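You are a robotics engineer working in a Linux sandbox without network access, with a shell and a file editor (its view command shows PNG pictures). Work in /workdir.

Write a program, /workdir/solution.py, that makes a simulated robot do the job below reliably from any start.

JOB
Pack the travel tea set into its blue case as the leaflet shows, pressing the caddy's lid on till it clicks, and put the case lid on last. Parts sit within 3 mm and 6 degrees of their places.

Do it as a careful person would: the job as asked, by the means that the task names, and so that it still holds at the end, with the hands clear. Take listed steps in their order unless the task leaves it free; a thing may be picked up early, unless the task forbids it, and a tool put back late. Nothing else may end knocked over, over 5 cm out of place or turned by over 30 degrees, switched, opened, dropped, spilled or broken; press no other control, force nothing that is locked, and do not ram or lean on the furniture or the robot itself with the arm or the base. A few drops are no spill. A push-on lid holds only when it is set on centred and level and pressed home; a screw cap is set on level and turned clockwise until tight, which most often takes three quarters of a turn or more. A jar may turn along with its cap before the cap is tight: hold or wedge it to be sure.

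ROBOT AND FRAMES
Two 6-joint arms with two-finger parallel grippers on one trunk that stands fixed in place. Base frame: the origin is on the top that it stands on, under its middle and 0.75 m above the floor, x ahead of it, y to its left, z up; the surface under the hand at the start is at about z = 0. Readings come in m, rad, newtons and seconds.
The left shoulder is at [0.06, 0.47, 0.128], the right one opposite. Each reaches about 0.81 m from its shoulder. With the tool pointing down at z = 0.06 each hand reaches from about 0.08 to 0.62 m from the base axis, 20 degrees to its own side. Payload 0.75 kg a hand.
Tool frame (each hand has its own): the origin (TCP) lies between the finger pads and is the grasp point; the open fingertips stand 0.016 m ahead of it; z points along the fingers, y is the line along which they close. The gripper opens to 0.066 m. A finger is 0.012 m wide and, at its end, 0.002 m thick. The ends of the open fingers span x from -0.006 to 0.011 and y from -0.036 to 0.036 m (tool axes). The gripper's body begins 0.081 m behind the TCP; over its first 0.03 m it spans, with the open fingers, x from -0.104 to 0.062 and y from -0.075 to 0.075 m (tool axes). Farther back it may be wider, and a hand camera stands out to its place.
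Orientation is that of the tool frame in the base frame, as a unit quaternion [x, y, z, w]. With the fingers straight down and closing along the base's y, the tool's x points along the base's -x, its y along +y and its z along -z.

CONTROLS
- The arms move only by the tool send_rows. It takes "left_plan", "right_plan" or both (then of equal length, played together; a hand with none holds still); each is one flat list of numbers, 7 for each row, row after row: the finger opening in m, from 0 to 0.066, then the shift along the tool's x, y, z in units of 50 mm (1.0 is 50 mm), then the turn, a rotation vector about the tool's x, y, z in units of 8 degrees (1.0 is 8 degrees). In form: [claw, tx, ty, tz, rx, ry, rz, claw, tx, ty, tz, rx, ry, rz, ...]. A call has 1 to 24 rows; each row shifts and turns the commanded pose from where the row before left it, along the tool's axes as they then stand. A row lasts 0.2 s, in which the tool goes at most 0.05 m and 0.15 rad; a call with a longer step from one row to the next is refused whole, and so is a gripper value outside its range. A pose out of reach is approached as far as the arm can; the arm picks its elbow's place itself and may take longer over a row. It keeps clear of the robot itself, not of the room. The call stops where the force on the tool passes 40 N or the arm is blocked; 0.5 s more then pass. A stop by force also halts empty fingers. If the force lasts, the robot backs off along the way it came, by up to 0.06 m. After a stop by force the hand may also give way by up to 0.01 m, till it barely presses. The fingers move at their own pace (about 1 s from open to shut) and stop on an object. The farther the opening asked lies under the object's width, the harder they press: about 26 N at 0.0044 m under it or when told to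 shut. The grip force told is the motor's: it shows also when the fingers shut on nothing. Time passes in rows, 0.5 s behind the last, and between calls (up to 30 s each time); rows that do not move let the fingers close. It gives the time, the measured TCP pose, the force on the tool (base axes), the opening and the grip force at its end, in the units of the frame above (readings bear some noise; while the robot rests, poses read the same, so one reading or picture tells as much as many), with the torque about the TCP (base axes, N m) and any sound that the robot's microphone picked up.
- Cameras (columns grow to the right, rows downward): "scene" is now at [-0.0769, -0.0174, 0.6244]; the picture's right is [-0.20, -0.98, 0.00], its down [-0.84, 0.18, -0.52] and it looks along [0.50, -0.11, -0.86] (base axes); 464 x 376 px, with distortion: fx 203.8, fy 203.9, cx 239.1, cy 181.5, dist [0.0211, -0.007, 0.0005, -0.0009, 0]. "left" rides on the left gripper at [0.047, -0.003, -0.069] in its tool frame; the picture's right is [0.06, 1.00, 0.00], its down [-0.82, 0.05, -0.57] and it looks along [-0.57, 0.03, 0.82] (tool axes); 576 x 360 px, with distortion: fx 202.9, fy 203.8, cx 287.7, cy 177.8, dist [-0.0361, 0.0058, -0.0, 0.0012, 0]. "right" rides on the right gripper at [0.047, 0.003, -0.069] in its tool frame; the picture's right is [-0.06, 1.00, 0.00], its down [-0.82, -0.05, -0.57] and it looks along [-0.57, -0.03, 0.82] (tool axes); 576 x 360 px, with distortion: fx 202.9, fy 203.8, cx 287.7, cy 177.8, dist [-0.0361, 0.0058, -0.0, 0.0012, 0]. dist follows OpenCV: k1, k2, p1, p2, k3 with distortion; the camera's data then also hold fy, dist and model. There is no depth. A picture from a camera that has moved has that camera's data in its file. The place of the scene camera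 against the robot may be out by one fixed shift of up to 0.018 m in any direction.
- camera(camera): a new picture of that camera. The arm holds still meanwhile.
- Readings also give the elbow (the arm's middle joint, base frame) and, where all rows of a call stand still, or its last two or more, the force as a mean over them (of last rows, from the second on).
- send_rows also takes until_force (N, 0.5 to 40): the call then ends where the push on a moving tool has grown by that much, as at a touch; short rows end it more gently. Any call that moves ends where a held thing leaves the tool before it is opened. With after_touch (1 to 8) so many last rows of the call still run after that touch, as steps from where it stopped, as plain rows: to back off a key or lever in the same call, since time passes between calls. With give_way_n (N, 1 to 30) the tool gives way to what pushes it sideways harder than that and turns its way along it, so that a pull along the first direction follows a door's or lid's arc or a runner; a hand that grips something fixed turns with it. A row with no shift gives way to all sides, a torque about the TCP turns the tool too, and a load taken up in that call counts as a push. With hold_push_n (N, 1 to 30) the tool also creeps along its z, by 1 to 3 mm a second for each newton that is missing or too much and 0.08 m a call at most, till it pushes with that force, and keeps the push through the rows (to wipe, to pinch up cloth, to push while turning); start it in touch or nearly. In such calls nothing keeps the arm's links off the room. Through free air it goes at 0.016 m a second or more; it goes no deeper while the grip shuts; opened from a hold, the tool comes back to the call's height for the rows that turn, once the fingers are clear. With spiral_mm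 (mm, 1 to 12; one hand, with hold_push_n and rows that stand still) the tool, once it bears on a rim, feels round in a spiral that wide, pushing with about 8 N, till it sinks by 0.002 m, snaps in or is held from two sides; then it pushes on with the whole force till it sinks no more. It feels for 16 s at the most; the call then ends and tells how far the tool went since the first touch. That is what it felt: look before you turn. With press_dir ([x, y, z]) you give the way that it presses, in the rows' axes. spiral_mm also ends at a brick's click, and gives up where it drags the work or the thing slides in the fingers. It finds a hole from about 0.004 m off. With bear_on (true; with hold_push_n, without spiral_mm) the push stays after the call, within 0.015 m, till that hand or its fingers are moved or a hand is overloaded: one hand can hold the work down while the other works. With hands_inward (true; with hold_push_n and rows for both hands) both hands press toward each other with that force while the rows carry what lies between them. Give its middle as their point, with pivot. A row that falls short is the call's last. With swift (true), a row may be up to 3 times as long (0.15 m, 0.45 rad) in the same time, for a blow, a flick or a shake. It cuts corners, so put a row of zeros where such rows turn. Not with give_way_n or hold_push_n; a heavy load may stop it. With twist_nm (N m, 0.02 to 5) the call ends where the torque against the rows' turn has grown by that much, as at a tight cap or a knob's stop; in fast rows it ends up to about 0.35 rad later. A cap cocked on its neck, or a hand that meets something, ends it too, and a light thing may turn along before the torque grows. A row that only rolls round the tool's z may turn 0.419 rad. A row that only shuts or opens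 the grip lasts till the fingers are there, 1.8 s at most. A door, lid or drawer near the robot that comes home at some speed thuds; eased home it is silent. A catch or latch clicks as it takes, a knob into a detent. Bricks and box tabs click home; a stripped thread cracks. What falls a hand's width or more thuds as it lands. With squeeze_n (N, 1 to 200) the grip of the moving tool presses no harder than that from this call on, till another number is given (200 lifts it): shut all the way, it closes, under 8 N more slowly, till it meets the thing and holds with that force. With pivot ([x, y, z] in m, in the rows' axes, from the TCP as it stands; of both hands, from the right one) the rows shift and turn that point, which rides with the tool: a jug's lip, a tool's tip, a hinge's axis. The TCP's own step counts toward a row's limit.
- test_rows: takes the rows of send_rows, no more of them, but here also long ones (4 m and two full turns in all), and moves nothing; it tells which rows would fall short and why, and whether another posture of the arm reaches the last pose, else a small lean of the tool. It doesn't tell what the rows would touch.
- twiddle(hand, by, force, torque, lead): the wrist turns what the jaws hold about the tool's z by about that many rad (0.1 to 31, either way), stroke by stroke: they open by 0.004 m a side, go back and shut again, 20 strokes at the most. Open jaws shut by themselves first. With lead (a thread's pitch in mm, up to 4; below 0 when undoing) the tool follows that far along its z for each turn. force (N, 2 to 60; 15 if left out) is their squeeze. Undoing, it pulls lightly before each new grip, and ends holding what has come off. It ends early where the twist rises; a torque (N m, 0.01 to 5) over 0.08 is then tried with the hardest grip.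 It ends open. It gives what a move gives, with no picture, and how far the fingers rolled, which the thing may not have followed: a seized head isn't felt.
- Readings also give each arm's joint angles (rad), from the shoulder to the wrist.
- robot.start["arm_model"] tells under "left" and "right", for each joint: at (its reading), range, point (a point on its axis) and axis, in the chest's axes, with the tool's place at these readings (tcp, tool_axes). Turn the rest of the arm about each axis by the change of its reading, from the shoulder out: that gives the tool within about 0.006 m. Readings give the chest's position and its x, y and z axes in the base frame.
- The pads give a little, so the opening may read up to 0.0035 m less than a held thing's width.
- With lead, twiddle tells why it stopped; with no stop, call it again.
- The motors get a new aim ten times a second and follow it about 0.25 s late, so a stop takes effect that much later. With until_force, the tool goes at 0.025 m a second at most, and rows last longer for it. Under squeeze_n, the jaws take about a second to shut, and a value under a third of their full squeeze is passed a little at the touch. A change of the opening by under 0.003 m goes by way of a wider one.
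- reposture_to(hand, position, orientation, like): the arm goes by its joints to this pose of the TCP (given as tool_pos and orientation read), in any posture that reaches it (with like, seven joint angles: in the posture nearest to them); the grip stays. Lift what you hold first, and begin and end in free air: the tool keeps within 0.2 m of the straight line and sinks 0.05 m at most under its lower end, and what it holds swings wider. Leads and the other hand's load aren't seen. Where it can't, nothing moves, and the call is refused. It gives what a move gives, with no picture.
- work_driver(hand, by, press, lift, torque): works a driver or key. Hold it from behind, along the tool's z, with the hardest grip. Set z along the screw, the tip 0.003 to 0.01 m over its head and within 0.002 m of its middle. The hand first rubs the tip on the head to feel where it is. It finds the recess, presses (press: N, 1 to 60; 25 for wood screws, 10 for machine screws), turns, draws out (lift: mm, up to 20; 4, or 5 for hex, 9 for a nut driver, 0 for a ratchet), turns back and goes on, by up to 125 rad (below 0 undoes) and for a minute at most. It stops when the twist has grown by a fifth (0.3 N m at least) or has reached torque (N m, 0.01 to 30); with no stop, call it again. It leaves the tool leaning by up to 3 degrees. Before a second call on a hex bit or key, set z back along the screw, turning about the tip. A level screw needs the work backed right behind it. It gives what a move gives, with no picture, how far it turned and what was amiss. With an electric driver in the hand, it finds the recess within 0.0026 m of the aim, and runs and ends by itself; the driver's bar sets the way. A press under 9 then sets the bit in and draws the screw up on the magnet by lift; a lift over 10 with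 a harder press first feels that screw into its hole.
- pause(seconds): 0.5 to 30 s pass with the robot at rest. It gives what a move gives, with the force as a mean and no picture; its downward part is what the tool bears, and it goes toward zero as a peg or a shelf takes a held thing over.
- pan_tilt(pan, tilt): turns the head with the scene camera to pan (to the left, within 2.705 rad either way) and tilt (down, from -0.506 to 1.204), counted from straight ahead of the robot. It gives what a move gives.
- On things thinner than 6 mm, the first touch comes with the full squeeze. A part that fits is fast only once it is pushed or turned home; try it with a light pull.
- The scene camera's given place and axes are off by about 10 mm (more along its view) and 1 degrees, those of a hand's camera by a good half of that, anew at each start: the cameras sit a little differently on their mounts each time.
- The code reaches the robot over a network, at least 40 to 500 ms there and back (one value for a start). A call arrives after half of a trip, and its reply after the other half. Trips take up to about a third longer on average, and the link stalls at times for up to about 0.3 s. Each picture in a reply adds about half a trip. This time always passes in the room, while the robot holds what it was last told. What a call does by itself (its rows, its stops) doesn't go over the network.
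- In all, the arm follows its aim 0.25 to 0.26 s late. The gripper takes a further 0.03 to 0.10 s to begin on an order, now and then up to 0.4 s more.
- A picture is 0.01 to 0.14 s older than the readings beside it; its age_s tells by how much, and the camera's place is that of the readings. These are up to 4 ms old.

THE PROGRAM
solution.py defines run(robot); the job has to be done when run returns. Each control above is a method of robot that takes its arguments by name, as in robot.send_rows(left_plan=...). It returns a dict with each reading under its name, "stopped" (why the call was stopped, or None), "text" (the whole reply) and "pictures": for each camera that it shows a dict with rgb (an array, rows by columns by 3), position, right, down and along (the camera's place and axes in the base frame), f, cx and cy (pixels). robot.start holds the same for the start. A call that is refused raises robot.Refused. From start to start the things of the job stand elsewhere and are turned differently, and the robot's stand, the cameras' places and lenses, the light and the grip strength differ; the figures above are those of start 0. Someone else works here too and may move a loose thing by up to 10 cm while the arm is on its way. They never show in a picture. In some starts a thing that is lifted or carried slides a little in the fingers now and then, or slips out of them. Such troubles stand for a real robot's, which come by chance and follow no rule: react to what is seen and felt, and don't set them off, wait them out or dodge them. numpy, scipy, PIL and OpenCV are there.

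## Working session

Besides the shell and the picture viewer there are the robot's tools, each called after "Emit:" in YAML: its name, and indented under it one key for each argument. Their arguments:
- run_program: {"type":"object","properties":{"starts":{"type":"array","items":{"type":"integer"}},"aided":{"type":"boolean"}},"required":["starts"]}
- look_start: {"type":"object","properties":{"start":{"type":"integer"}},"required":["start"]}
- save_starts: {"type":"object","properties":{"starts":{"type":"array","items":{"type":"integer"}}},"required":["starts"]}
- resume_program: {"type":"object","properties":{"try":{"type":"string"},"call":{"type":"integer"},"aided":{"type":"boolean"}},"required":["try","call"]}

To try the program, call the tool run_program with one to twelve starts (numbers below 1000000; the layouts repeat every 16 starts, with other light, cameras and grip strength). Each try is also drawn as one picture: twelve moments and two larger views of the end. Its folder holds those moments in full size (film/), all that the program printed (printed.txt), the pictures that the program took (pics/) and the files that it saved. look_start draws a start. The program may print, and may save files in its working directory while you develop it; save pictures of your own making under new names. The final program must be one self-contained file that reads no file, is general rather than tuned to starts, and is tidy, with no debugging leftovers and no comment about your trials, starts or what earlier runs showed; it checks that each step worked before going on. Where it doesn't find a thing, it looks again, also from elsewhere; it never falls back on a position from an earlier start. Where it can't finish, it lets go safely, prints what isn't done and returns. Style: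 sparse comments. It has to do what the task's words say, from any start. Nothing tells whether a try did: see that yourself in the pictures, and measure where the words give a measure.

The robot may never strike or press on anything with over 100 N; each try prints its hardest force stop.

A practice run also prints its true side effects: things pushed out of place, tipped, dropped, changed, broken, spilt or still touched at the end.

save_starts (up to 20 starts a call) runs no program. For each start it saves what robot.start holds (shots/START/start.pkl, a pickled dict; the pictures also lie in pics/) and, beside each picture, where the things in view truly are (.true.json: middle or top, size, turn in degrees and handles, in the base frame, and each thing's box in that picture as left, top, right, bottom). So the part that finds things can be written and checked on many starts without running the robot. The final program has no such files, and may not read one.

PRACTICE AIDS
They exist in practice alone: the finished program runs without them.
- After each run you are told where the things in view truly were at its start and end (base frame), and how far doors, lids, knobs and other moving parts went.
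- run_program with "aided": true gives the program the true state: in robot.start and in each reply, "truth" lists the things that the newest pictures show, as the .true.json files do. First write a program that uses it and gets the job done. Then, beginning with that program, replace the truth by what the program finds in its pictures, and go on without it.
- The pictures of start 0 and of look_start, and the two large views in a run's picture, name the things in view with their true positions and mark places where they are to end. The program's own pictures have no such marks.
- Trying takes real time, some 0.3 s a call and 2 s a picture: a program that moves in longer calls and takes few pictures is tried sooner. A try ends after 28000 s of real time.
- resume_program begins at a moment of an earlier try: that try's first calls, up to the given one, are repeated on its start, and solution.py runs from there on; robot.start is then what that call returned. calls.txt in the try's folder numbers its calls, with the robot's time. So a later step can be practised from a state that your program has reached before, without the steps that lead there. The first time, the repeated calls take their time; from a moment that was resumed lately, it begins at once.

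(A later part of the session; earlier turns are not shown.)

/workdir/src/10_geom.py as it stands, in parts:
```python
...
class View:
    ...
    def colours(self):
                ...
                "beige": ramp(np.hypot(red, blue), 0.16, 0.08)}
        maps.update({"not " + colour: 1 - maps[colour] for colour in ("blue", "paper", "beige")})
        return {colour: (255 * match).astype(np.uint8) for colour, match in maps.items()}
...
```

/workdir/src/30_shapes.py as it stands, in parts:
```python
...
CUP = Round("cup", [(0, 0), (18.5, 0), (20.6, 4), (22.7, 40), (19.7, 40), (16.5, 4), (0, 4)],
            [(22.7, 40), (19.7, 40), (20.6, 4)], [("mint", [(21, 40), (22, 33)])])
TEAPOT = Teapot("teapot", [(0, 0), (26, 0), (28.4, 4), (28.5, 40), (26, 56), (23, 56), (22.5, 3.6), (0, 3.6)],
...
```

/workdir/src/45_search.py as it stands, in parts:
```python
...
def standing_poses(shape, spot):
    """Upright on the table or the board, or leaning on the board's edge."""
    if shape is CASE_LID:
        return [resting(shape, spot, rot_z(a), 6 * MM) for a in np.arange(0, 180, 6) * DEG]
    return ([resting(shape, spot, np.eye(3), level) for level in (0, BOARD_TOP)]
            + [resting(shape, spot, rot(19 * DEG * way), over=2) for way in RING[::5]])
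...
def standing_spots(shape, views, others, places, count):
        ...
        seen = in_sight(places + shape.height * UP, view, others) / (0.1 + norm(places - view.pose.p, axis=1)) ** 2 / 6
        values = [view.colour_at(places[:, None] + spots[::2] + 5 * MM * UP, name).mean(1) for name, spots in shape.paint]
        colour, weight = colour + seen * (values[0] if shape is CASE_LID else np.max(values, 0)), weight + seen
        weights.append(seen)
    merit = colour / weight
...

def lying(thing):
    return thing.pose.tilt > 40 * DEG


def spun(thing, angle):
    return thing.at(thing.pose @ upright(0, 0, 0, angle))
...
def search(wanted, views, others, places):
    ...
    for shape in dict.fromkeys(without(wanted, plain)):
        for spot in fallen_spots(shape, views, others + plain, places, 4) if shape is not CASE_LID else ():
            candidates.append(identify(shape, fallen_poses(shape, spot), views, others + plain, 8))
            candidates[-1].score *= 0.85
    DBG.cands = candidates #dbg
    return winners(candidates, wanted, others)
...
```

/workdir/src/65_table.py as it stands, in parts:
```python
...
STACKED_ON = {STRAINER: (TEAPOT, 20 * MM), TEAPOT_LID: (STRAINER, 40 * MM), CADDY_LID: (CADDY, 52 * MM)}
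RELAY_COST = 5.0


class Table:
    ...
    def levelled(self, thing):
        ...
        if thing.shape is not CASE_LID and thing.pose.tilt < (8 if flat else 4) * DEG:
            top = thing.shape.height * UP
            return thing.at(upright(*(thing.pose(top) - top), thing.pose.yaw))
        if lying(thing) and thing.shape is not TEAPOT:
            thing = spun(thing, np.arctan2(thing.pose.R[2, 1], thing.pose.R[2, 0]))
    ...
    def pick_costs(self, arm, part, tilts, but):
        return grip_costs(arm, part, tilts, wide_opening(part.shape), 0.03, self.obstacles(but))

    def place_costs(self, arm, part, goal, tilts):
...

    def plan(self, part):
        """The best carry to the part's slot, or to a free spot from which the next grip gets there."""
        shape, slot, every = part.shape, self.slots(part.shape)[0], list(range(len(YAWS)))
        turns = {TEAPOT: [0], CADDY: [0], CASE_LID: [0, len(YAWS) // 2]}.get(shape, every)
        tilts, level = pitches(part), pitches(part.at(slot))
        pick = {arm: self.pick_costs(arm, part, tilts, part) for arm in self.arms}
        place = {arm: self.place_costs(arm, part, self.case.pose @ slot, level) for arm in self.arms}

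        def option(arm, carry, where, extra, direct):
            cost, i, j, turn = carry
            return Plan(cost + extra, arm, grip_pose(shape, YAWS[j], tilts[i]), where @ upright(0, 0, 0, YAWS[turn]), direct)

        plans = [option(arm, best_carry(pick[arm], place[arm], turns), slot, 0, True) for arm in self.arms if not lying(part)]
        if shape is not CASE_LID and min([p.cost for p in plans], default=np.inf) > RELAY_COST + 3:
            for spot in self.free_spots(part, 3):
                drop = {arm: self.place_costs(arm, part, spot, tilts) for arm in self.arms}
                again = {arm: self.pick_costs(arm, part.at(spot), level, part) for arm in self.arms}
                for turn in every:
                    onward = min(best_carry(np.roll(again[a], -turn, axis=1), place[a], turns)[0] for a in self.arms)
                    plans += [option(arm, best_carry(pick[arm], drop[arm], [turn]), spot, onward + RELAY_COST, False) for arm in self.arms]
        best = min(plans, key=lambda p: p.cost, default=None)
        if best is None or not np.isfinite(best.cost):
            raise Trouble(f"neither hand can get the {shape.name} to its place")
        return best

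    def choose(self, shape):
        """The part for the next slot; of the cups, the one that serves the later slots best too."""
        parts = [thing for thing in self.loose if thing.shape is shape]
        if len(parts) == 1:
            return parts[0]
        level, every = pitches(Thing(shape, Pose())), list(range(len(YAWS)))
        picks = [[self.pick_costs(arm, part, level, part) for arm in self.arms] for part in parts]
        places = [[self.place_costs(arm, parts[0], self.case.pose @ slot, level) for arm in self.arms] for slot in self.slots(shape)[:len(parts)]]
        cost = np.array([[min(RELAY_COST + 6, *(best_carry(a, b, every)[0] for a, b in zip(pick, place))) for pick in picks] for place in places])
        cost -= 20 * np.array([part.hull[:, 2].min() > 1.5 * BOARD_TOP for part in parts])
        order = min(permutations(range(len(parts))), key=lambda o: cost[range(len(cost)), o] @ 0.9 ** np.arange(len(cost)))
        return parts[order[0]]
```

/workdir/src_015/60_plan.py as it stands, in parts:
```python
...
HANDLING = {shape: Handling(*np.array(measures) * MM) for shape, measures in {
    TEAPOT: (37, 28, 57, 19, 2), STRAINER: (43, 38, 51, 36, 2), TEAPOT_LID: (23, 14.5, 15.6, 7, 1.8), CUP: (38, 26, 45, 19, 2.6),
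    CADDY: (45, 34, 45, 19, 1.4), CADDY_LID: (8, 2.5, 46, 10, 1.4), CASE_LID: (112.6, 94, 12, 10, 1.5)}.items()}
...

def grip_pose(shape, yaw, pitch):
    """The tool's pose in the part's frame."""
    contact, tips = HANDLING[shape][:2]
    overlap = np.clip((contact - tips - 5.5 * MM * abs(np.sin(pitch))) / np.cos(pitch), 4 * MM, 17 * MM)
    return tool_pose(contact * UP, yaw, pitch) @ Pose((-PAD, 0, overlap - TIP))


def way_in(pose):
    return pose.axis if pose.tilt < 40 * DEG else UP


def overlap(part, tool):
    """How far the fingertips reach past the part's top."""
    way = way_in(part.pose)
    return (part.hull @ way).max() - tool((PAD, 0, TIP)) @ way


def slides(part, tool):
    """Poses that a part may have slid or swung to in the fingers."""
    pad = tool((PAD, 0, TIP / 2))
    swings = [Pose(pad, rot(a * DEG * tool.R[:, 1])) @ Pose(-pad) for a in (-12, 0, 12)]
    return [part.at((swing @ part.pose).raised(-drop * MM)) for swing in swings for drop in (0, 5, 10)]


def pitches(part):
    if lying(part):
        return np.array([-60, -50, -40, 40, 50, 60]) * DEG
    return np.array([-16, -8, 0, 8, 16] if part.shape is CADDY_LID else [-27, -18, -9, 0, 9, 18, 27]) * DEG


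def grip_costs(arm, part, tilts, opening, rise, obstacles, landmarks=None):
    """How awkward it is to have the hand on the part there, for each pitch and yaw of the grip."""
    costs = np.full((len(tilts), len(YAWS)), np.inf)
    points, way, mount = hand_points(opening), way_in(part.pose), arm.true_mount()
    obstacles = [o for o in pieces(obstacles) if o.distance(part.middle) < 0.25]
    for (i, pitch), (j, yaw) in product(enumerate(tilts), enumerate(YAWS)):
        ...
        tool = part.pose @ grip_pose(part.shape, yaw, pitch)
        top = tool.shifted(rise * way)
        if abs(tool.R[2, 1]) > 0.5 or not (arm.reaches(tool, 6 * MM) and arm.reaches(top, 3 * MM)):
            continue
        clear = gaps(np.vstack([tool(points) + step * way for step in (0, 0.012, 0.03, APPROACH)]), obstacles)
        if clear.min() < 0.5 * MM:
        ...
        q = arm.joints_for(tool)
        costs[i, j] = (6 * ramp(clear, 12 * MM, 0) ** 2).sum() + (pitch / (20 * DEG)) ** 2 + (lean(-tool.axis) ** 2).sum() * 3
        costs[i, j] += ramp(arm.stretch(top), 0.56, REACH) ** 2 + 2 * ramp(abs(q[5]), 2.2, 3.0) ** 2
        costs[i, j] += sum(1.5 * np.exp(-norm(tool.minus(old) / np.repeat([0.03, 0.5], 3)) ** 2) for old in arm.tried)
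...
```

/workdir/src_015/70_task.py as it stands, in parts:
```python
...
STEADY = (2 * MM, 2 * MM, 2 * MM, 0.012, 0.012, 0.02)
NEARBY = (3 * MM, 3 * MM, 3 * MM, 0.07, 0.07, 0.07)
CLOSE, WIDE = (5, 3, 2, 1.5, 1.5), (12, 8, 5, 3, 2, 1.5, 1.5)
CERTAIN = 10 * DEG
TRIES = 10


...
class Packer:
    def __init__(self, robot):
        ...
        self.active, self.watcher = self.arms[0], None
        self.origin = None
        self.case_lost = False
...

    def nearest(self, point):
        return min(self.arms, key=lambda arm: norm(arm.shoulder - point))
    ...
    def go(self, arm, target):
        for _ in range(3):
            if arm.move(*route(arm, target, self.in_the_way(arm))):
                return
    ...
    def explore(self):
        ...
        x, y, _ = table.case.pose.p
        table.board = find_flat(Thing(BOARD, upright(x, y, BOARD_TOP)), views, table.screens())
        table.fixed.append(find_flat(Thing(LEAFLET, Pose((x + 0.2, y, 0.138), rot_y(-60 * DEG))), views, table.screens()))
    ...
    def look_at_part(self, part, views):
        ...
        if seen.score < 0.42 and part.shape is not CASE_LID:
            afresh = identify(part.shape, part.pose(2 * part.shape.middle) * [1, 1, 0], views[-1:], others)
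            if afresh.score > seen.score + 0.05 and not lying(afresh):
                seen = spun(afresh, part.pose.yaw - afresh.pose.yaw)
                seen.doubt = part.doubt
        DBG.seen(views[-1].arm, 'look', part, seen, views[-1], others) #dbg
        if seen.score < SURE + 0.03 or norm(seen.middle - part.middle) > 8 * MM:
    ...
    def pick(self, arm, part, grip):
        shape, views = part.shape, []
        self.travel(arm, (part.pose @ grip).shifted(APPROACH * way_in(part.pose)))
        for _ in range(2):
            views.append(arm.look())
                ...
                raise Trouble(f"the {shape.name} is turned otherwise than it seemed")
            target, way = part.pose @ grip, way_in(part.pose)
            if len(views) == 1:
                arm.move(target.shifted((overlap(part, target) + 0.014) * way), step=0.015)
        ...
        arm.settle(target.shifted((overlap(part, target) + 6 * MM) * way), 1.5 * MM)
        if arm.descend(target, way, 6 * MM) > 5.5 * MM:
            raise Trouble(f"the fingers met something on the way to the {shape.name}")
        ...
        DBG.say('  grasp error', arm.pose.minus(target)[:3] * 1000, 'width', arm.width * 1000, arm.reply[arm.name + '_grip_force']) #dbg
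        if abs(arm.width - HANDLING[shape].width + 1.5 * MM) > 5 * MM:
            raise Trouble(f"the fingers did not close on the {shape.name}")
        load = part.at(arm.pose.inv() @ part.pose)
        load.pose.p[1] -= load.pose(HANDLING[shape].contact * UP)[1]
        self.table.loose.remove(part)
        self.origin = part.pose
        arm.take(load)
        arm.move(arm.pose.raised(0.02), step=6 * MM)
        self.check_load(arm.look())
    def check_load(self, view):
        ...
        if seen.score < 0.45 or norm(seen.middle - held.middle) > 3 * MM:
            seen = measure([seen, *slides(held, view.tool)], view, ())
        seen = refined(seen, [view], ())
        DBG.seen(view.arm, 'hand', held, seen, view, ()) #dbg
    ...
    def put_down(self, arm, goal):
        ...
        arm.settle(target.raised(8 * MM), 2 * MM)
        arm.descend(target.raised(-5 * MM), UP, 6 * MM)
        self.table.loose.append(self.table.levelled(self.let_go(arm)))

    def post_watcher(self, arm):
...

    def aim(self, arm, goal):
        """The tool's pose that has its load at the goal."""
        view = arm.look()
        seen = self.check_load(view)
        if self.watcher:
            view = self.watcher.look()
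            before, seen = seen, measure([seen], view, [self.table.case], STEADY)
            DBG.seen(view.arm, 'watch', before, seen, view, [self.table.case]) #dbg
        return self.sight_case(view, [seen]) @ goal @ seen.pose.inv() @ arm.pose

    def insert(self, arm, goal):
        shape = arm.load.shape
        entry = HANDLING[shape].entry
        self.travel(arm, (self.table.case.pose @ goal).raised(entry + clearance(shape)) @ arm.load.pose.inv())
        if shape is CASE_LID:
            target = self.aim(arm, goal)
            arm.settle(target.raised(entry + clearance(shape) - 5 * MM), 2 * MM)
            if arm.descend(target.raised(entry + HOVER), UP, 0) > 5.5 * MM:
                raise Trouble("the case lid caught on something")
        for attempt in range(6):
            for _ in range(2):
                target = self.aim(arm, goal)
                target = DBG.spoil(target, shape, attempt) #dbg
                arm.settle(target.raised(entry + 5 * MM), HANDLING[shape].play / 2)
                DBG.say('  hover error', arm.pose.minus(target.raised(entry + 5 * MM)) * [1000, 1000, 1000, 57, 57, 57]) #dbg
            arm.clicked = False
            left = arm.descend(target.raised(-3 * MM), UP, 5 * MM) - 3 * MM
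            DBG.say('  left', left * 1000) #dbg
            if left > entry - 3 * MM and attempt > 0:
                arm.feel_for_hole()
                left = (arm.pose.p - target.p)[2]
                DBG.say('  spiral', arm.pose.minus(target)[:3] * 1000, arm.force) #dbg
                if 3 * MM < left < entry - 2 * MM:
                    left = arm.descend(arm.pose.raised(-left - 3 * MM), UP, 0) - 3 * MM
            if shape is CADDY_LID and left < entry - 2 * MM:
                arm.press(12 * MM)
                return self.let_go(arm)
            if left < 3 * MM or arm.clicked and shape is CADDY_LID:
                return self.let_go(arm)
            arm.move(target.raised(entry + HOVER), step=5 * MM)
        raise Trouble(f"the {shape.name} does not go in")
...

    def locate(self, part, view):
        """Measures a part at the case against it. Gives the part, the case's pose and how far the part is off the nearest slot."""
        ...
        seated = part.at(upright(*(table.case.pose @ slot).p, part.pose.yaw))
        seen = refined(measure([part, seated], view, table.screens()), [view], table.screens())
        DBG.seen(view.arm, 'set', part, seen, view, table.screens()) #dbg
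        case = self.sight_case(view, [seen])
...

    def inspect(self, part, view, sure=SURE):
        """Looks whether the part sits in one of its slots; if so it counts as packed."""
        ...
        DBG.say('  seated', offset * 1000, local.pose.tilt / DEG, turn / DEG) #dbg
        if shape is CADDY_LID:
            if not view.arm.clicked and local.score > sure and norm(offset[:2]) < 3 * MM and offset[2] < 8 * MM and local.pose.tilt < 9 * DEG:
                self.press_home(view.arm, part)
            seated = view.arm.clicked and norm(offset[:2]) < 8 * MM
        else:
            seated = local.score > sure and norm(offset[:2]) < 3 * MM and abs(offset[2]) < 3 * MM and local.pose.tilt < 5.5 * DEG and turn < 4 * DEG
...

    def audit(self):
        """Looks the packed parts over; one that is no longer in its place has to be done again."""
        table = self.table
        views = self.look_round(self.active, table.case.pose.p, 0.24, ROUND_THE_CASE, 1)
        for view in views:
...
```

```bash
cd /workdir && cat > /tmp/e.py <<'EOF'
import sys;sys.path.insert(0,'/workdir/tools')
from ed import *
edit('src/30_shapes.py',('[("mint", [(21, 40), (22, 33)])])','[("mint", [(21, 40), (22, 33)]), ("not mint", [(17.4, 15)])])'))
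edit('src/10_geom.py',('for colour in ("blue", "paper", "beige")})','for colour in ("mint", "blue", "paper", "beige")})'))
edit('src/45_search.py',('''        values = [view.colour_at(places[:, None] + spots[::2] + 5 * MM * UP, name).mean(1) for name, spots in shape.paint]
        colour, weight = colour + seen * (values[0] if shape is CASE_LID else np.max(values, 0)), weight + seen
''','''        paint = shape.paint if shape is CADDY else shape.paint[:1]
        values = [view.colour_at(places[:, None] + spots[::2] + 5 * MM * UP, name).mean(1) for name, spots in paint]
        colour, weight = colour + seen * np.max(values, 0), weight + seen
'''),
('''def lying(thing):
    return thing.pose.tilt > 40 * DEG
''','''def identify_fallen(shape, middle, views, others):
    """Parts mostly stand, so a fallen one has to fit better to be believed."""
    thing = identify(shape, fallen_poses(shape, middle), views, others, 8)
    thing.score *= 0.85
    return thing


def lying(thing):
    return thing.pose.tilt > 40 * DEG
'''),
('''        for spot in fallen_spots(shape, views, others + plain, places, 4) if shape is not CASE_LID else ():
            candidates.append(identify(shape, fallen_poses(shape, spot), views, others + plain, 8))
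            candidates[-1].score *= 0.85
''','''        if shape is not CASE_LID:
            candidates += [identify_fallen(shape, spot, views, others + plain) for spot in fallen_spots(shape, views, others + plain, places, 4)]
'''))

P='src/60_plan.py'
edit(P,('CUP: (38, 26, 45, 19, 2.6)','CUP: (38, 26, 45, 19, 1.4)'),('TEAPOT: (37, 28, 57, 19, 2)','TEAPOT: (37, 28, 57, 19, 1.5)'))
between(P,'def grip_pose(','def grip_costs(','''def grip_pose(shape, yaw, pitch):
    """The tool's pose in the part's frame. A grip from the side or from below takes the part by its middle."""
    contact, tips = HANDLING[shape][:2]
    if abs(pitch) > 65 * DEG:
        contact, overlap = 0.55 * shape.height, 9 * MM
    else:
        overlap = np.clip((contact - tips - 5.5 * MM * abs(np.sin(pitch))) / np.cos(pitch), 4 * MM, 17 * MM)
    return tool_pose(contact * UP, yaw, pitch) @ Pose((-PAD, 0, overlap - TIP))


def way_in(part, tool):
    return -tool.axis if lying(part) else part.pose.axis


def overlap(part, tool):
    """How far the fingertips reach past the part's top."""
    way = way_in(part, tool)
    return (part.hull @ way).max() - tool((PAD, 0, TIP)) @ way


def slides(part, tool, angles):
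    """Poses that a part may have slid or swung to in the fingers."""
    pad = tool((PAD, 0, TIP / 2))
    swings = [Pose(pad, rot(a * DEG * tool.R[:, 1])) @ Pose(-pad) for a in angles]
    return [part.at((swing @ part.pose).raised(-drop * MM)) for swing in swings for drop in (-4, 0, 5, 10)]


def pitches(part):
    if lying(part):
        angles = np.array([20, 30, 40, 50, 60, 75, 90, 105, 120, 135]) * DEG
        return np.r_[-angles, angles]
    return np.array([-16, -8, 0, 8, 16] if part.shape is CADDY_LID else [-27, -18, -9, 0, 9, 18, 27]) * DEG


''')
edit(P,('''    points, way, mount = hand_points(opening), way_in(part.pose), arm.true_mount()
''','''    points, mount = hand_points(opening), arm.true_mount()
'''),
('''        top = tool.shifted(rise * way)
        if abs(tool.R[2, 1]) > 0.5 or not (arm.reaches(tool, 6 * MM) and arm.reaches(top, 3 * MM)):
            continue
''','''        way = way_in(part, tool)
        top = tool.shifted(rise * way)
        if abs(tool.R[2, 1]) > 0.5 or tool.axis[2] > -0.45 or not (arm.reaches(tool, 6 * MM) and arm.reaches(top, 3 * MM)):
            continue
'''),
('''        costs[i, j] = (6 * ramp(clear, 12 * MM, 0) ** 2).sum() + (pitch / (20 * DEG)) ** 2 + (lean(-tool.axis) ** 2).sum() * 3
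''','''        costs[i, j] = (6 * ramp(clear, 12 * MM, 0) ** 2).sum() + (lean(-tool.axis) ** 2).sum() * 3
        costs[i, j] += 8 * tool.R[2, 1] ** 2 if lying(part) else (pitch / (20 * DEG)) ** 2
'''))

P='src/65_table.py'
between(P,'    def plan(self, part):','    def choose(','''    def plan(self, part):
        """The best carry to the part's slot, or to a free spot from which a later grip gets there."""
        shape, slot = part.shape, self.slots(part.shape)[0]
        turns = {TEAPOT: [0], CADDY: [0], CASE_LID: [0, len(YAWS) // 2]}.get(shape, ANY_TURN)
        tilts, level = pitches(part), pitches(part.at(slot))
        pick = {arm: self.pick_costs(arm, part, tilts, part) for arm in self.arms}
        place = {arm: self.place_costs(arm, part, self.case.pose @ slot, level) for arm in self.arms}

        def option(arm, carry, where, extra, direct=False):
            cost, i, j, turn = carry
            return Plan(cost + extra, arm, grip_pose(shape, YAWS[j], tilts[i]), where @ upright(0, 0, 0, YAWS[turn]), direct)

        def cheapest():
            return min([plan.cost for plan in plans], default=np.inf)

        plans = [option(arm, best_carry(pick[arm], place[arm], turns), slot, 0, True) for arm in self.arms if not lying(part)]
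        spots = self.free_spots(part, 3) if shape is not CASE_LID and cheapest() > RELAY_COST + 3 else []
        stand = [{arm: self.place_costs(arm, part, spot, tilts) for arm in self.arms} for spot in spots]
        for spot, drop in zip(spots, stand):
            again = {arm: self.pick_costs(arm, part.at(spot), level, part) for arm in self.arms}
            for turn in ANY_TURN:
                onward = min(best_carry(np.roll(again[a], -turn, axis=1), place[a], turns)[0] for a in self.arms)
                plans += [option(arm, best_carry(pick[arm], drop[arm], [turn]), spot, onward + RELAY_COST) for arm in self.arms]
        if lying(part) and cheapest() == np.inf:
            for (spot, drop), heading in product(zip(spots[:2], stand), YAWS[::4]):
                rest = resting(shape, spot.p, rot_z(heading) @ rot_y(np.pi / 2))
                onward = min(best_carry(self.pick_costs(a, part.at(rest), tilts, part), drop[a], ANY_TURN)[0] for a in self.arms)
                plans += [option(arm, best_carry(pick[arm], self.place_costs(arm, part, rest, tilts), ANY_TURN), rest, onward)
                          for arm in self.arms]
        if cheapest() == np.inf:
            self.loose.remove(part)
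            raise Trouble(f"neither hand can get the {shape.name} to its place")
        return min(plans, key=lambda plan: plan.cost)

    def rests_for_load(self, arm):
        """Where the hand can stand its load up on the board, the handiest first."""
        rests, points = [], hand_points(slack_opening(arm.load.shape))
        for spot, yaw in product(self.free_spots(arm.load, 5), YAWS):
            rest = spot @ upright(0, 0, 0, yaw)
            tool = rest @ arm.load.pose.inv()
            if arm.reaches(tool, 3 * MM) and arm.reaches(tool.raised(0.03)):
                clear = gaps(tool(points), self.obstacles())
                if clear.min() > 0:
                    rests.append((ramp(clear, 15 * MM, 0).sum() + 0.2 * norm(arm.joints_for(tool) - arm.q), rest))
        return [rest for _, rest in sorted(rests, key=lambda entry: entry[0])]

''')
edit(P,('''RELAY_COST = 5.0
''','''RELAY_COST = 5.0
ANY_TURN = range(len(YAWS))
'''),
('''        level, every = pitches(Thing(shape, Pose())), list(range(len(YAWS)))
''','''        level = pitches(Thing(shape, Pose()))
'''),
('best_carry(a, b, every)','best_carry(a, b, ANY_TURN)'))

P='src/70_task.py'
edit(P,('''            if arm.move(*route(arm, target, self.in_the_way(arm))):''','''            if arm.move(*route(arm, target, self.in_the_way(arm)), step=0.025 if arm.load else 0.035):'''),
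('TRIES = 10\n','''TRIES = 14
# where each attempt at a slot aims, in shares of the play along the tool's x and y
NUDGES = np.array([(0, 0, 0), (0, 0, 0), (0.6, 0, 0), (-0.6, 0, 0), (0, 0.6, 0), (0, -0.6, 0)])
'''),
('''NEARBY = (3 * MM, 3 * MM, 3 * MM, 0.07, 0.07, 0.07)
''','''NEARBY = (3 * MM, 3 * MM, 3 * MM, 0.07, 0.07, 0.07)
LEVEL = (3 * MM, 3 * MM, 3 * MM, 0.004, 0.004, 0.07)
'''),
('''        table.board = find_flat(''','''        table.board = find_flat('''),
('''            afresh = identify(part.shape, part.pose(2 * part.shape.middle) * [1, 1, 0], views[-1:], others)
            if afresh.score > seen.score + 0.05 and not lying(afresh):
                seen = spun(afresh, part.pose.yaw - afresh.pose.yaw)
                seen.doubt = part.doubt
''','''            poses = standing_poses(part.shape, part.pose(2 * part.shape.middle) * [1, 1, 0])
            afresh = max(identify(part.shape, poses, views[-1:], others), identify_fallen(part.shape, part.middle, views[-1:], others),
                         key=lambda thing: thing.score)
            if afresh.score > seen.score + 0.05:
                seen = spun(afresh, part.pose.yaw - afresh.pose.yaw)
                seen.doubt = part.doubt
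'''),
('''        self.travel(arm, (part.pose @ grip).shifted(APPROACH * way_in(part.pose)))
''','''        self.travel(arm, (part.pose @ grip).shifted(APPROACH * way_in(part, part.pose @ grip)))
'''),
('''            target, way = part.pose @ grip, way_in(part.pose)
''','''            target = part.pose @ grip
            way = way_in(part, target)
'''),
('''        if arm.descend(target, way, 6 * MM) > 5.5 * MM:''','''        if arm.descend(target, way, 4 * MM) > 5.5 * MM:'''),
('''        if abs(arm.width - HANDLING[shape].width + 1.5 * MM) > 5 * MM:''','''        if not 0.7 * HANDLING[shape].width - 2 * MM < arm.width < HANDLING[shape].width + 4 * MM:'''),
('''        load.pose.p[1] -= load.pose(HANDLING[shape].contact * UP)[1]
        self.table.loose.remove(part)
        self.origin = part.pose
''','''        load.pose.p[1] -= load.pose(HANDLING[shape].contact * UP)[1]
        self.table.loose.remove(part)
        if shape is CASE_LID and self.table.case.distance(part.hull).min() > 5 * MM:
            self.lid_rest = part.pose
'''),
('self.origin = None','self.lid_rest = None'),
('''            seen = measure([seen, *slides(held, view.tool)], view, ())
''','''            seen = measure([seen, *slides(held, view.tool, (-12, 0, 12))], view, ())
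        if seen.score < 0.33:
            seen = measure([seen, *slides(held, view.tool, (-55, -40, -25, 25, 40, 55))], view, ())
'''),
('''        arm.descend(target.raised(-5 * MM), UP, 6 * MM)
        self.table.loose.append(self.table.levelled(self.let_go(arm)))
''','''        arm.descend(target.raised(-4 * MM), UP, 4 * MM, 4 * MM)
        self.table.loose.append(self.table.levelled(self.let_go(arm)))

    def put_back(self, arm):
        """Gets rid of the load: on a free spot if it can, else on what is right below the hand."""
        rests = self.table.rests_for_load(arm)[:8:3] if arm.load.shape is not CASE_LID else [self.lid_rest]
        for rest in filter(None, rests):
            try:
                return self.put_down(arm, rest)
            except Trouble as trouble:
                print(trouble)
                if not arm.load:
                    return
        arm.descend(arm.pose.raised(-arm.pose(arm.load.hull)[:, 2].min() - 4 * MM), UP)
        self.table.loose.append(self.table.levelled(self.let_go(arm)))
'''),
('''                self.put_down(arm, self.origin)''','''                self.put_back(arm)'''))
between(P,'    def aim(self','    def locate(','''    def aim(self, arm, goal):
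        """The tool's pose that has its load at the goal."""
        view = arm.look()
        seen = self.check_load(view)
        if self.watcher:
            view = self.watcher.look()
            before, seen = seen, measure([seen], view, [self.table.case], STEADY)
            DBG.seen(view.arm, 'watch', before, seen, view, [self.table.case]) #dbg
        target = self.sight_case(view, [seen]) @ goal @ seen.pose.inv() @ arm.pose
        clear = gaps(target(hand_points(arm.width)), self.table.obstacles()).min()
        if clear < -2.5 * MM or not arm.reaches(target) or target.axis[2] > -0.7:
            raise Trouble(f"the {seen.shape.name} has shifted too far in the fingers")
        return target

    def insert(self, arm, goal):
        shape = arm.load.shape
        entry, play = HANDLING[shape].entry, HANDLING[shape].play
        self.travel(arm, (self.table.case.pose @ goal).raised(entry + clearance(shape)) @ arm.load.pose.inv())
        if shape is CASE_LID:
            target = self.aim(arm, goal)
            arm.settle(target.raised(entry + clearance(shape) - 5 * MM), 2 * MM)
            if arm.descend(target.raised(entry + HOVER), UP, 4 * MM) > 5.5 * MM:
                raise Trouble("the case lid caught on something")
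        arm.clicked = arm.clicked and shape is CASE_LID
        for attempt, nudge in enumerate(NUDGES):
            for _ in range(2):
                target = self.aim(arm, goal) @ Pose(nudge * play)
                target = DBG.spoil(target, shape, attempt) #dbg
                arm.settle(target.raised(entry + 8 * MM), play / 2)
                DBG.say('  hover error', arm.pose.minus(target.raised(entry + 8 * MM)) * [1000, 1000, 1000, 57, 57, 57]) #dbg
            seat = target.raised(-3 * MM)
            left = arm.descend(seat, UP, 4.5 * MM, 3.6 * MM) - 3 * MM
            DBG.say('  left', left * 1000) #dbg
            if shape is CASE_LID and left > SEATED and attempt > 0:
                arm.feel_for_hole()
                left = (arm.pose.p - target.p)[2]
                DBG.say('  spiral', arm.pose.minus(target)[:3] * 1000, arm.force) #dbg
            if 3 * MM < left < entry - 9 * MM:
                left = arm.descend(seat, UP) - 3 * MM
            if shape is CADDY_LID and left < entry - 3.5 * MM:
                arm.press(24 * MM)
                return self.let_go(arm)
            if left < SEATED:
                return self.let_go(arm)
            arm.move(target.raised(entry + HOVER), step=5 * MM)
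        raise Trouble(f"the {shape.name} does not go in")

    def press_home(self, arm, lid):
        """Presses on the middle of the caddy's lid with the shut fingertips."""
        touch = tool_pose(lid.pose(CADDY_LID.height * UP), np.arctan2(-arm.pose.R[1, 0], -arm.pose.R[0, 0])) @ Pose((-PAD, 0, -TIP))
        self.travel(arm, touch.raised(0.03))
        arm.set_opening(0)
        arm.settle(touch.raised(8 * MM), 1.5 * MM)
        arm.descend(touch, UP, 4 * MM)
        arm.press(36 * MM)
        arm.move(touch.raised(0.04), step=8 * MM)
        arm.set_opening(FULL_OPEN)

''')
edit(P,('CERTAIN = 10 * DEG\n','CERTAIN = 10 * DEG\nSEATED = 5.2 * MM\n'),
('''        seen = refined(measure([part, seated], view, table.screens()), [view], table.screens())
''','''        seen = measure([part, seated], view, table.screens())
        level = measure([seated, seen.at(stood_up(seen))], view, table.screens(), LEVEL)
        DBG.say('  level', level.score, level.support / max(seen.support, 1)) #dbg
        seen = refined(level if level.support > 0.75 * seen.support else seen, [view], table.screens())
'''),
('''            if not view.arm.clicked and local.score > sure and norm(offset[:2]) < 3 * MM and offset[2] < 8 * MM and local.pose.tilt < 9 * DEG:
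                self.press_home(view.arm, part)
            seated = view.arm.clicked and norm(offset[:2]) < 8 * MM
''','''            if not self.clicked() and local.score > sure and norm(offset[:2]) < 3 * MM and offset[2] < 8 * MM and local.pose.tilt < 9 * DEG:
                self.press_home(view.arm, part)
            seated = self.clicked() and norm(offset[:2]) < 8 * MM
'''),
('''    def nearest(self, point):''','''    def clicked(self):
        return any(arm.clicked for arm in self.arms)

    def nearest(self, point):'''),
('''        arm.clicked = arm.clicked and shape is CASE_LID
''','''        if shape is CADDY_LID:
            arm.clicked = self.other(arm).clicked = False
'''),
('''        if shape is CASE_LID:
            self.audit()
''','''        if shape is CASE_LID:
            self.audit()
'''))
between(P,'    def audit(self):','    # ---- the steps','''    def audit(self):
        """Looks the topmost packed parts over; one that is not seen in its place has to be done again."""
        table = self.table
        doubtful = [part for part in table.packed if part.shape in (TEAPOT_LID, CUP, CADDY_LID)]
        for angles in ROUND_THE_CASE:
            for view in self.look_round(self.active, table.case.pose.p, 0.24, [angles]) if doubtful else ():
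                placed = pieces([table.case.at(self.sight_case(view, []))])
                for part, there in zip(table.packed, placed[1:]):
                    if part in doubtful:
                        others = [thing for thing in placed if thing is not there]
                        seen = fit(there, [view], others, STEADY, (2, 1.5, 1.5), play=0.01)
                        DBG.say('  audit', part.shape.name, seen.score, colour_match(there, [view], others)[0], (seen.middle - there.middle) * 1000) #dbg
                        if seen.score > 0.2 and colour_match(there, [view], others)[0] > 0.5 and norm(seen.middle - there.middle) < 3.5 * MM:
                            doubtful.remove(part)
        if doubtful:
            table.packed.remove(doubtful[0])
            table.set_case(table.case.pose)
            raise Trouble(f"the {doubtful[0].shape.name} is no longer seen in its place")

''')
edit('src/45_search.py',('''def spun(thing, angle):''','''def stood_up(thing):
    """The upright pose with the same top, which is the best seen part."""
    top = thing.shape.height * UP
    return upright(*(thing.pose(top) - top), thing.pose.yaw)


def spun(thing, angle):'''))
edit('src/65_table.py',('''            top = thing.shape.height * UP
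            return thing.at(upright(*(thing.pose(top) - top), thing.pose.yaw))
''','''            return thing.at(stood_up(thing))
'''))
EOF
python3 /tmp/e.py && python3 tools/build.py dev && python3 tools/undef.py; cat tools/tplan.py | head -40
```

```text
unused globals ['_', 'Post', 'Handling']
unused methods ['restore']
unknown attrs set()
# dry run of the planner on the survey data
import sys;sys.path.insert(0,'/workdir/tools')
from off import *
for r in SURV[int(sys.argv[1])::2]:
    d,A,V,case,W=survey(r);rb=RB();rb.start=d['start'];pk=Packer(rb);pk.arms=[A['right'],A['left']]
    pk.case=Thing(Group([Thing(CASE,Pose())]),case.pose);T=truths(d['start']['truth'],W)
    pk.board=Thing(BOARD,case.pose.shifted([-.05,-.03,-.028]));pk.fixed.append(Thing(LEAFLET,Pose(case.pose.p+[.182,-.02,.101],rot_y(-60*DEG))))
    for t in T:
        if t.tilt>1: t.pose=identify(t.shape,t.middle,V,[case]).pose
        if t.shape is CADDY: t.pose=t.pose@upright(0,0,0,-np.pi/2)
        if t.shape is TEAPOT and t.tilt>1: t.pose=find_spout(t,V,[case])[0].pose
    pk.loose=T;cups=[pocket(k) for k in(2,3,4,5)];s=r[-8:];t0=time.time()
    steps=[(TEAPOT,lambda:[pocket(0,-np.pi/2)]),(STRAINER,lambda:[pk.on_top_of(TEAPOT,20*MM)]),(TEAPOT_LID,lambda:[pk.on_top_of(STRAINER,40*MM)]),*[(CUP,lambda k=k:cups[k:]) for k in range(4)],(CADDY,lambda:[pocket(1,np.pi)]),(CADDY_LID,lambda:[pk.on_top_of(CADDY,50.5*MM)]),(CASE_LID,lambda:[upright(0,0,Case.LEDGE)])]
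    for shape,sl in steps:
        sl=sl();s+=' |'
        for k in range(4):
            part=pk.choose_cup(sl) if shape is CUP else next(t for t in pk.loose if t.shape is shape)
            try: p=pk.plan(part,sl[0])
            except Trouble as e: s+=' FAIL';break
            s+=' %s%.0f/%.0f%s'%(p.arm.name[0],np.degrees(np.arcsin(p.grip.R[2,0])),p.cost,'' if p.direct else '>')
            if p.direct: break
            part.pose=pk.case.pose@p.goal
        pk.loose.remove(part);pk.packed.append(part.at(sl[0]));pk.case=Thing(Group([Thing(CASE,Pose()),*pk.packed]),case.pose)
    print(s,'%.0fs'%(time.time()-t0),flush=True)
```

```bash
cd /workdir && sed -i 's/def inspect(self, part, view, sure=SURE)/def inspect(self, part, view, sure=0.3)/' src/70_task.py && cat > /tmp/t.py <<'EOF'
import sys;sys.path.insert(0,'/workdir/tools')
from off import *
def go(run,n,shape):
    d,pk=state(run,n);T=pk.table;T.board.pose=upright(*T.board.pose.p[:2],BOARD_TOP,T.board.pose.yaw);DBG.on=True;DBG.lines=[]
    part=T.choose(shape)
    for k in range(4):
        t0=time.time()
        try: p=T.plan(part)
        except Trouble as e: print(e);break
        DBG.plan(T,part,p);print(run,DBG.lines[-1],'goal',p.goal.p*1000,p.goal.tilt/DEG,'lean',(part.pose@p.grip).tilt/DEG-180,'%.1fs'%(time.time()-t0))
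        if p.direct: break
        part.pose=T.levelled(part.at(p.goal)).pose
    DBG.on=False
go('015_start5',276,CADDY)
for r in (0,6,8,12): go('015_start%d'%r,None,CADDY_LID)
go('015_start4',431,CUP)
go('015_start4',262,CUP)
EOF
python3 /tmp/t.py
```

```text
015_start5    0 PLAN caddy at [ 394.1 -247.0   31.5] tilt 91 right cost 13.5 pitch -60 yaw 123->60 RELAY goal [183.1 -31.5  31.5] 90.0 lean -29.141410808000217 3.6s
015_start5    0 PLAN caddy at [183.1 -31.5  31.5] tilt 90 left cost 14.6 pitch 40 yaw -120->135 RELAY goal [198.6  -4.7   9.0] 0.0 lean -50.0 1.5s
015_start5    0 PLAN caddy at [198.6  -4.7   9.0] tilt 0 right cost 0.0 pitch 0 yaw 0->45 direct goal [ 35.1 -70.1 -19.6] 0.0 lean 0.0 0.4s
015_start0    0 PLAN caddy lid at [212.5 -78.1   8.2] tilt 0 right cost 6.5 pitch 0 yaw 105->-75 direct goal [ 36.1 -69.2  32.4] 0.0 lean 0.0 0.2s
015_start6    0 PLAN caddy lid at [ 228.4 -188.4    8.2] tilt 0 right cost 6.4 pitch 0 yaw 165->-15 direct goal [ 35.7 -68.8  32.4] 0.0 lean 0.0 0.2s
015_start8    0 PLAN caddy lid at [226.4  12.0   8.3] tilt 0 right cost 6.4 pitch 0 yaw 105->-75 direct goal [ 35.5 -71.2  32.4] 0.0 lean 0.0 0.3s
015_start12    0 PLAN caddy lid at [ 228.6 -105.6    8.6] tilt 0 right cost 6.1 pitch 0 yaw 105->-73 direct goal [ 34.8 -69.7  32.4] 0.0 lean 0.0 0.2s
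015_start4    0 PLAN cup at [217.9  87.0  26.6] tilt 94 left cost 20.3 pitch 50 yaw -100->150 RELAY goal [197.0 -11.2   9.0] 0.0 lean -43.75911399139781 1.6s
015_start4    0 PLAN cup at [197.0 -11.2   9.0] tilt 0 right cost 1.3 pitch 0 yaw 90->-61 direct goal [-37.1 -70.1 -19.6] 0.0 lean 0.0 0.4s
015_start4    0 PLAN cup at [282.0 -67.6  58.1] tilt 89 right cost 22.7 pitch 50 yaw -167->150 RELAY goal [197.0 -11.2   9.0] 0.0 lean -41.530172427444654 1.8s
015_start4    0 PLAN cup at [197.0 -11.2   9.0] tilt 0 right cost 1.3 pitch 0 yaw 180->46 direct goal [-37.1  -2.9 -19.6] 0.0 lean 0.0 0.4s
```

```bash
cd /workdir && cat > /tmp/e.py <<'EOF'
import sys;sys.path.insert(0,'/workdir/tools')
from ed import *
edit('src/65_table.py',('''        return grip_costs(arm, part, tilts, wide_opening(part.shape), 0.03, self.obstacles(but))
''','''        sunk = max(-gaps(part.hull, [self.board]).min(), 0)
        return grip_costs(arm, part.at(part.pose.raised(sunk)), tilts, wide_opening(part.shape), 0.03, self.obstacles(but))
'''))
EOF
python3 /tmp/e.py && python3 tools/build.py dev && python3 tools/undef.py && python3 tools/mock.py 015_start9 22 | tail -32 | cut -c1-200
```

```text
unused globals ['_', 'Post', 'Handling']
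unused methods ['restore']
unknown attrs set()
  50    TEXT 
  50   #14 look teapot s=0.66 n=99 [-0.6  0.1  0.0] [ 0.3 -0.1 -0.1]
  52    TEXT 
  52   #15 look teapot s=0.65 n=191 [-0.2  0.1 -0.3] [ 0.3 -0.1 -0.1]
  52    TEXT 
  53    TEXT 
  54    TEXT 
  54    TEXT 
  55    TEXT 
  55    free 20.99 [ 2.4  1.2 30.0] [-0.5 -0.8  0.4]
  57    TEXT 
  57    down 13.99 [-2.7 -1.0  5.0] [-0.5 -0.8  0.4]
  58    TEXT 
  58    down 7.00 [ 2.7  1.1 16.0] [-0.5 -0.8  0.4]
  59    TEXT 
  59 PRINT the fingers met something on the way to the teapot
  59 checkpoint 44 teapot
  59 PLAN teapot at [385.1 209.6   9.1] tilt 0 left cost 0.7 pitch 0 yaw -45->-44 direct
  62    TEXT 
  62   #16 look teapot s=0.11 n=24 [0.2 0.3 4.4] [ 3.9 -2.9  0.4]
  62   discover
  62 PRINT the teapot is not where it was
  62 checkpoint 46 teapot
  64    TEXT 
  68    TEXT 
  72    TEXT 
  74    TEXT 
  74   discover
  77    TEXT 
  80    TEXT 
  82    TEXT 
  85    TEXT 
```

```bash
cd /workdir && cat > /tmp/e.py <<'EOF'
import sys;sys.path.insert(0,'/workdir/tools')
from ed import *
between('src/20_arm.py','        rest = max((self.pose.p - target.p) @ way - free, 0)','            DBG.say(\'   down\'','''        if free:
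            self.move(target.shifted(max((self.pose.p - target.p) @ way - free, 0) * way), step=3 * MM)
            DBG.say('   free', self.pose.minus(target)[:3] * 1000, self.force) #dbg
        left = planned = (self.pose.p - target.p) @ way
        while min(planned, left) > MM:
            planned = min(planned, left) * (1 - 1 / np.ceil(min(planned, left) / stage))
            moved = self.move(target.shifted(planned * way), step=3 * MM, touching=True)
            left = (self.pose.p - target.p) @ way
''')
EOF
python3 /tmp/e.py && sed -n '/def descend/,/def press/p' src/20_arm.py && python3 tools/build.py dev && python3 tools/undef.py
```

```text
    def descend(self, target, way, free=0.0, stage=8 * MM):
        """Goes against the way to the target; after the free stretch in stages, so as to press only lightly on what it meets.

        Gives how much is left to go.
        """
        if free:
            self.move(target.shifted(max((self.pose.p - target.p) @ way - free, 0) * way), step=3 * MM)
            DBG.say('   free', self.pose.minus(target)[:3] * 1000, self.force) #dbg
        left = planned = (self.pose.p - target.p) @ way
        while min(planned, left) > MM:
            planned = min(planned, left) * (1 - 1 / np.ceil(min(planned, left) / stage))
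            moved = self.move(target.shifted(planned * way), step=3 * MM, touching=True)
            left = (self.pose.p - target.p) @ way
            DBG.say('   down', planned * 1000, self.pose.minus(target)[:3] * 1000, self.force) #dbg
            if not moved or left > planned + 2.3 * MM + stage / 4:
                break
            if left < planned + 1.5 * MM:
                self.lag *= LASTING
        self.relax()
        return left

    def press(self, depth):
unused globals ['Handling', '_', 'Post']
unused methods ['restore']
unknown attrs set()
```

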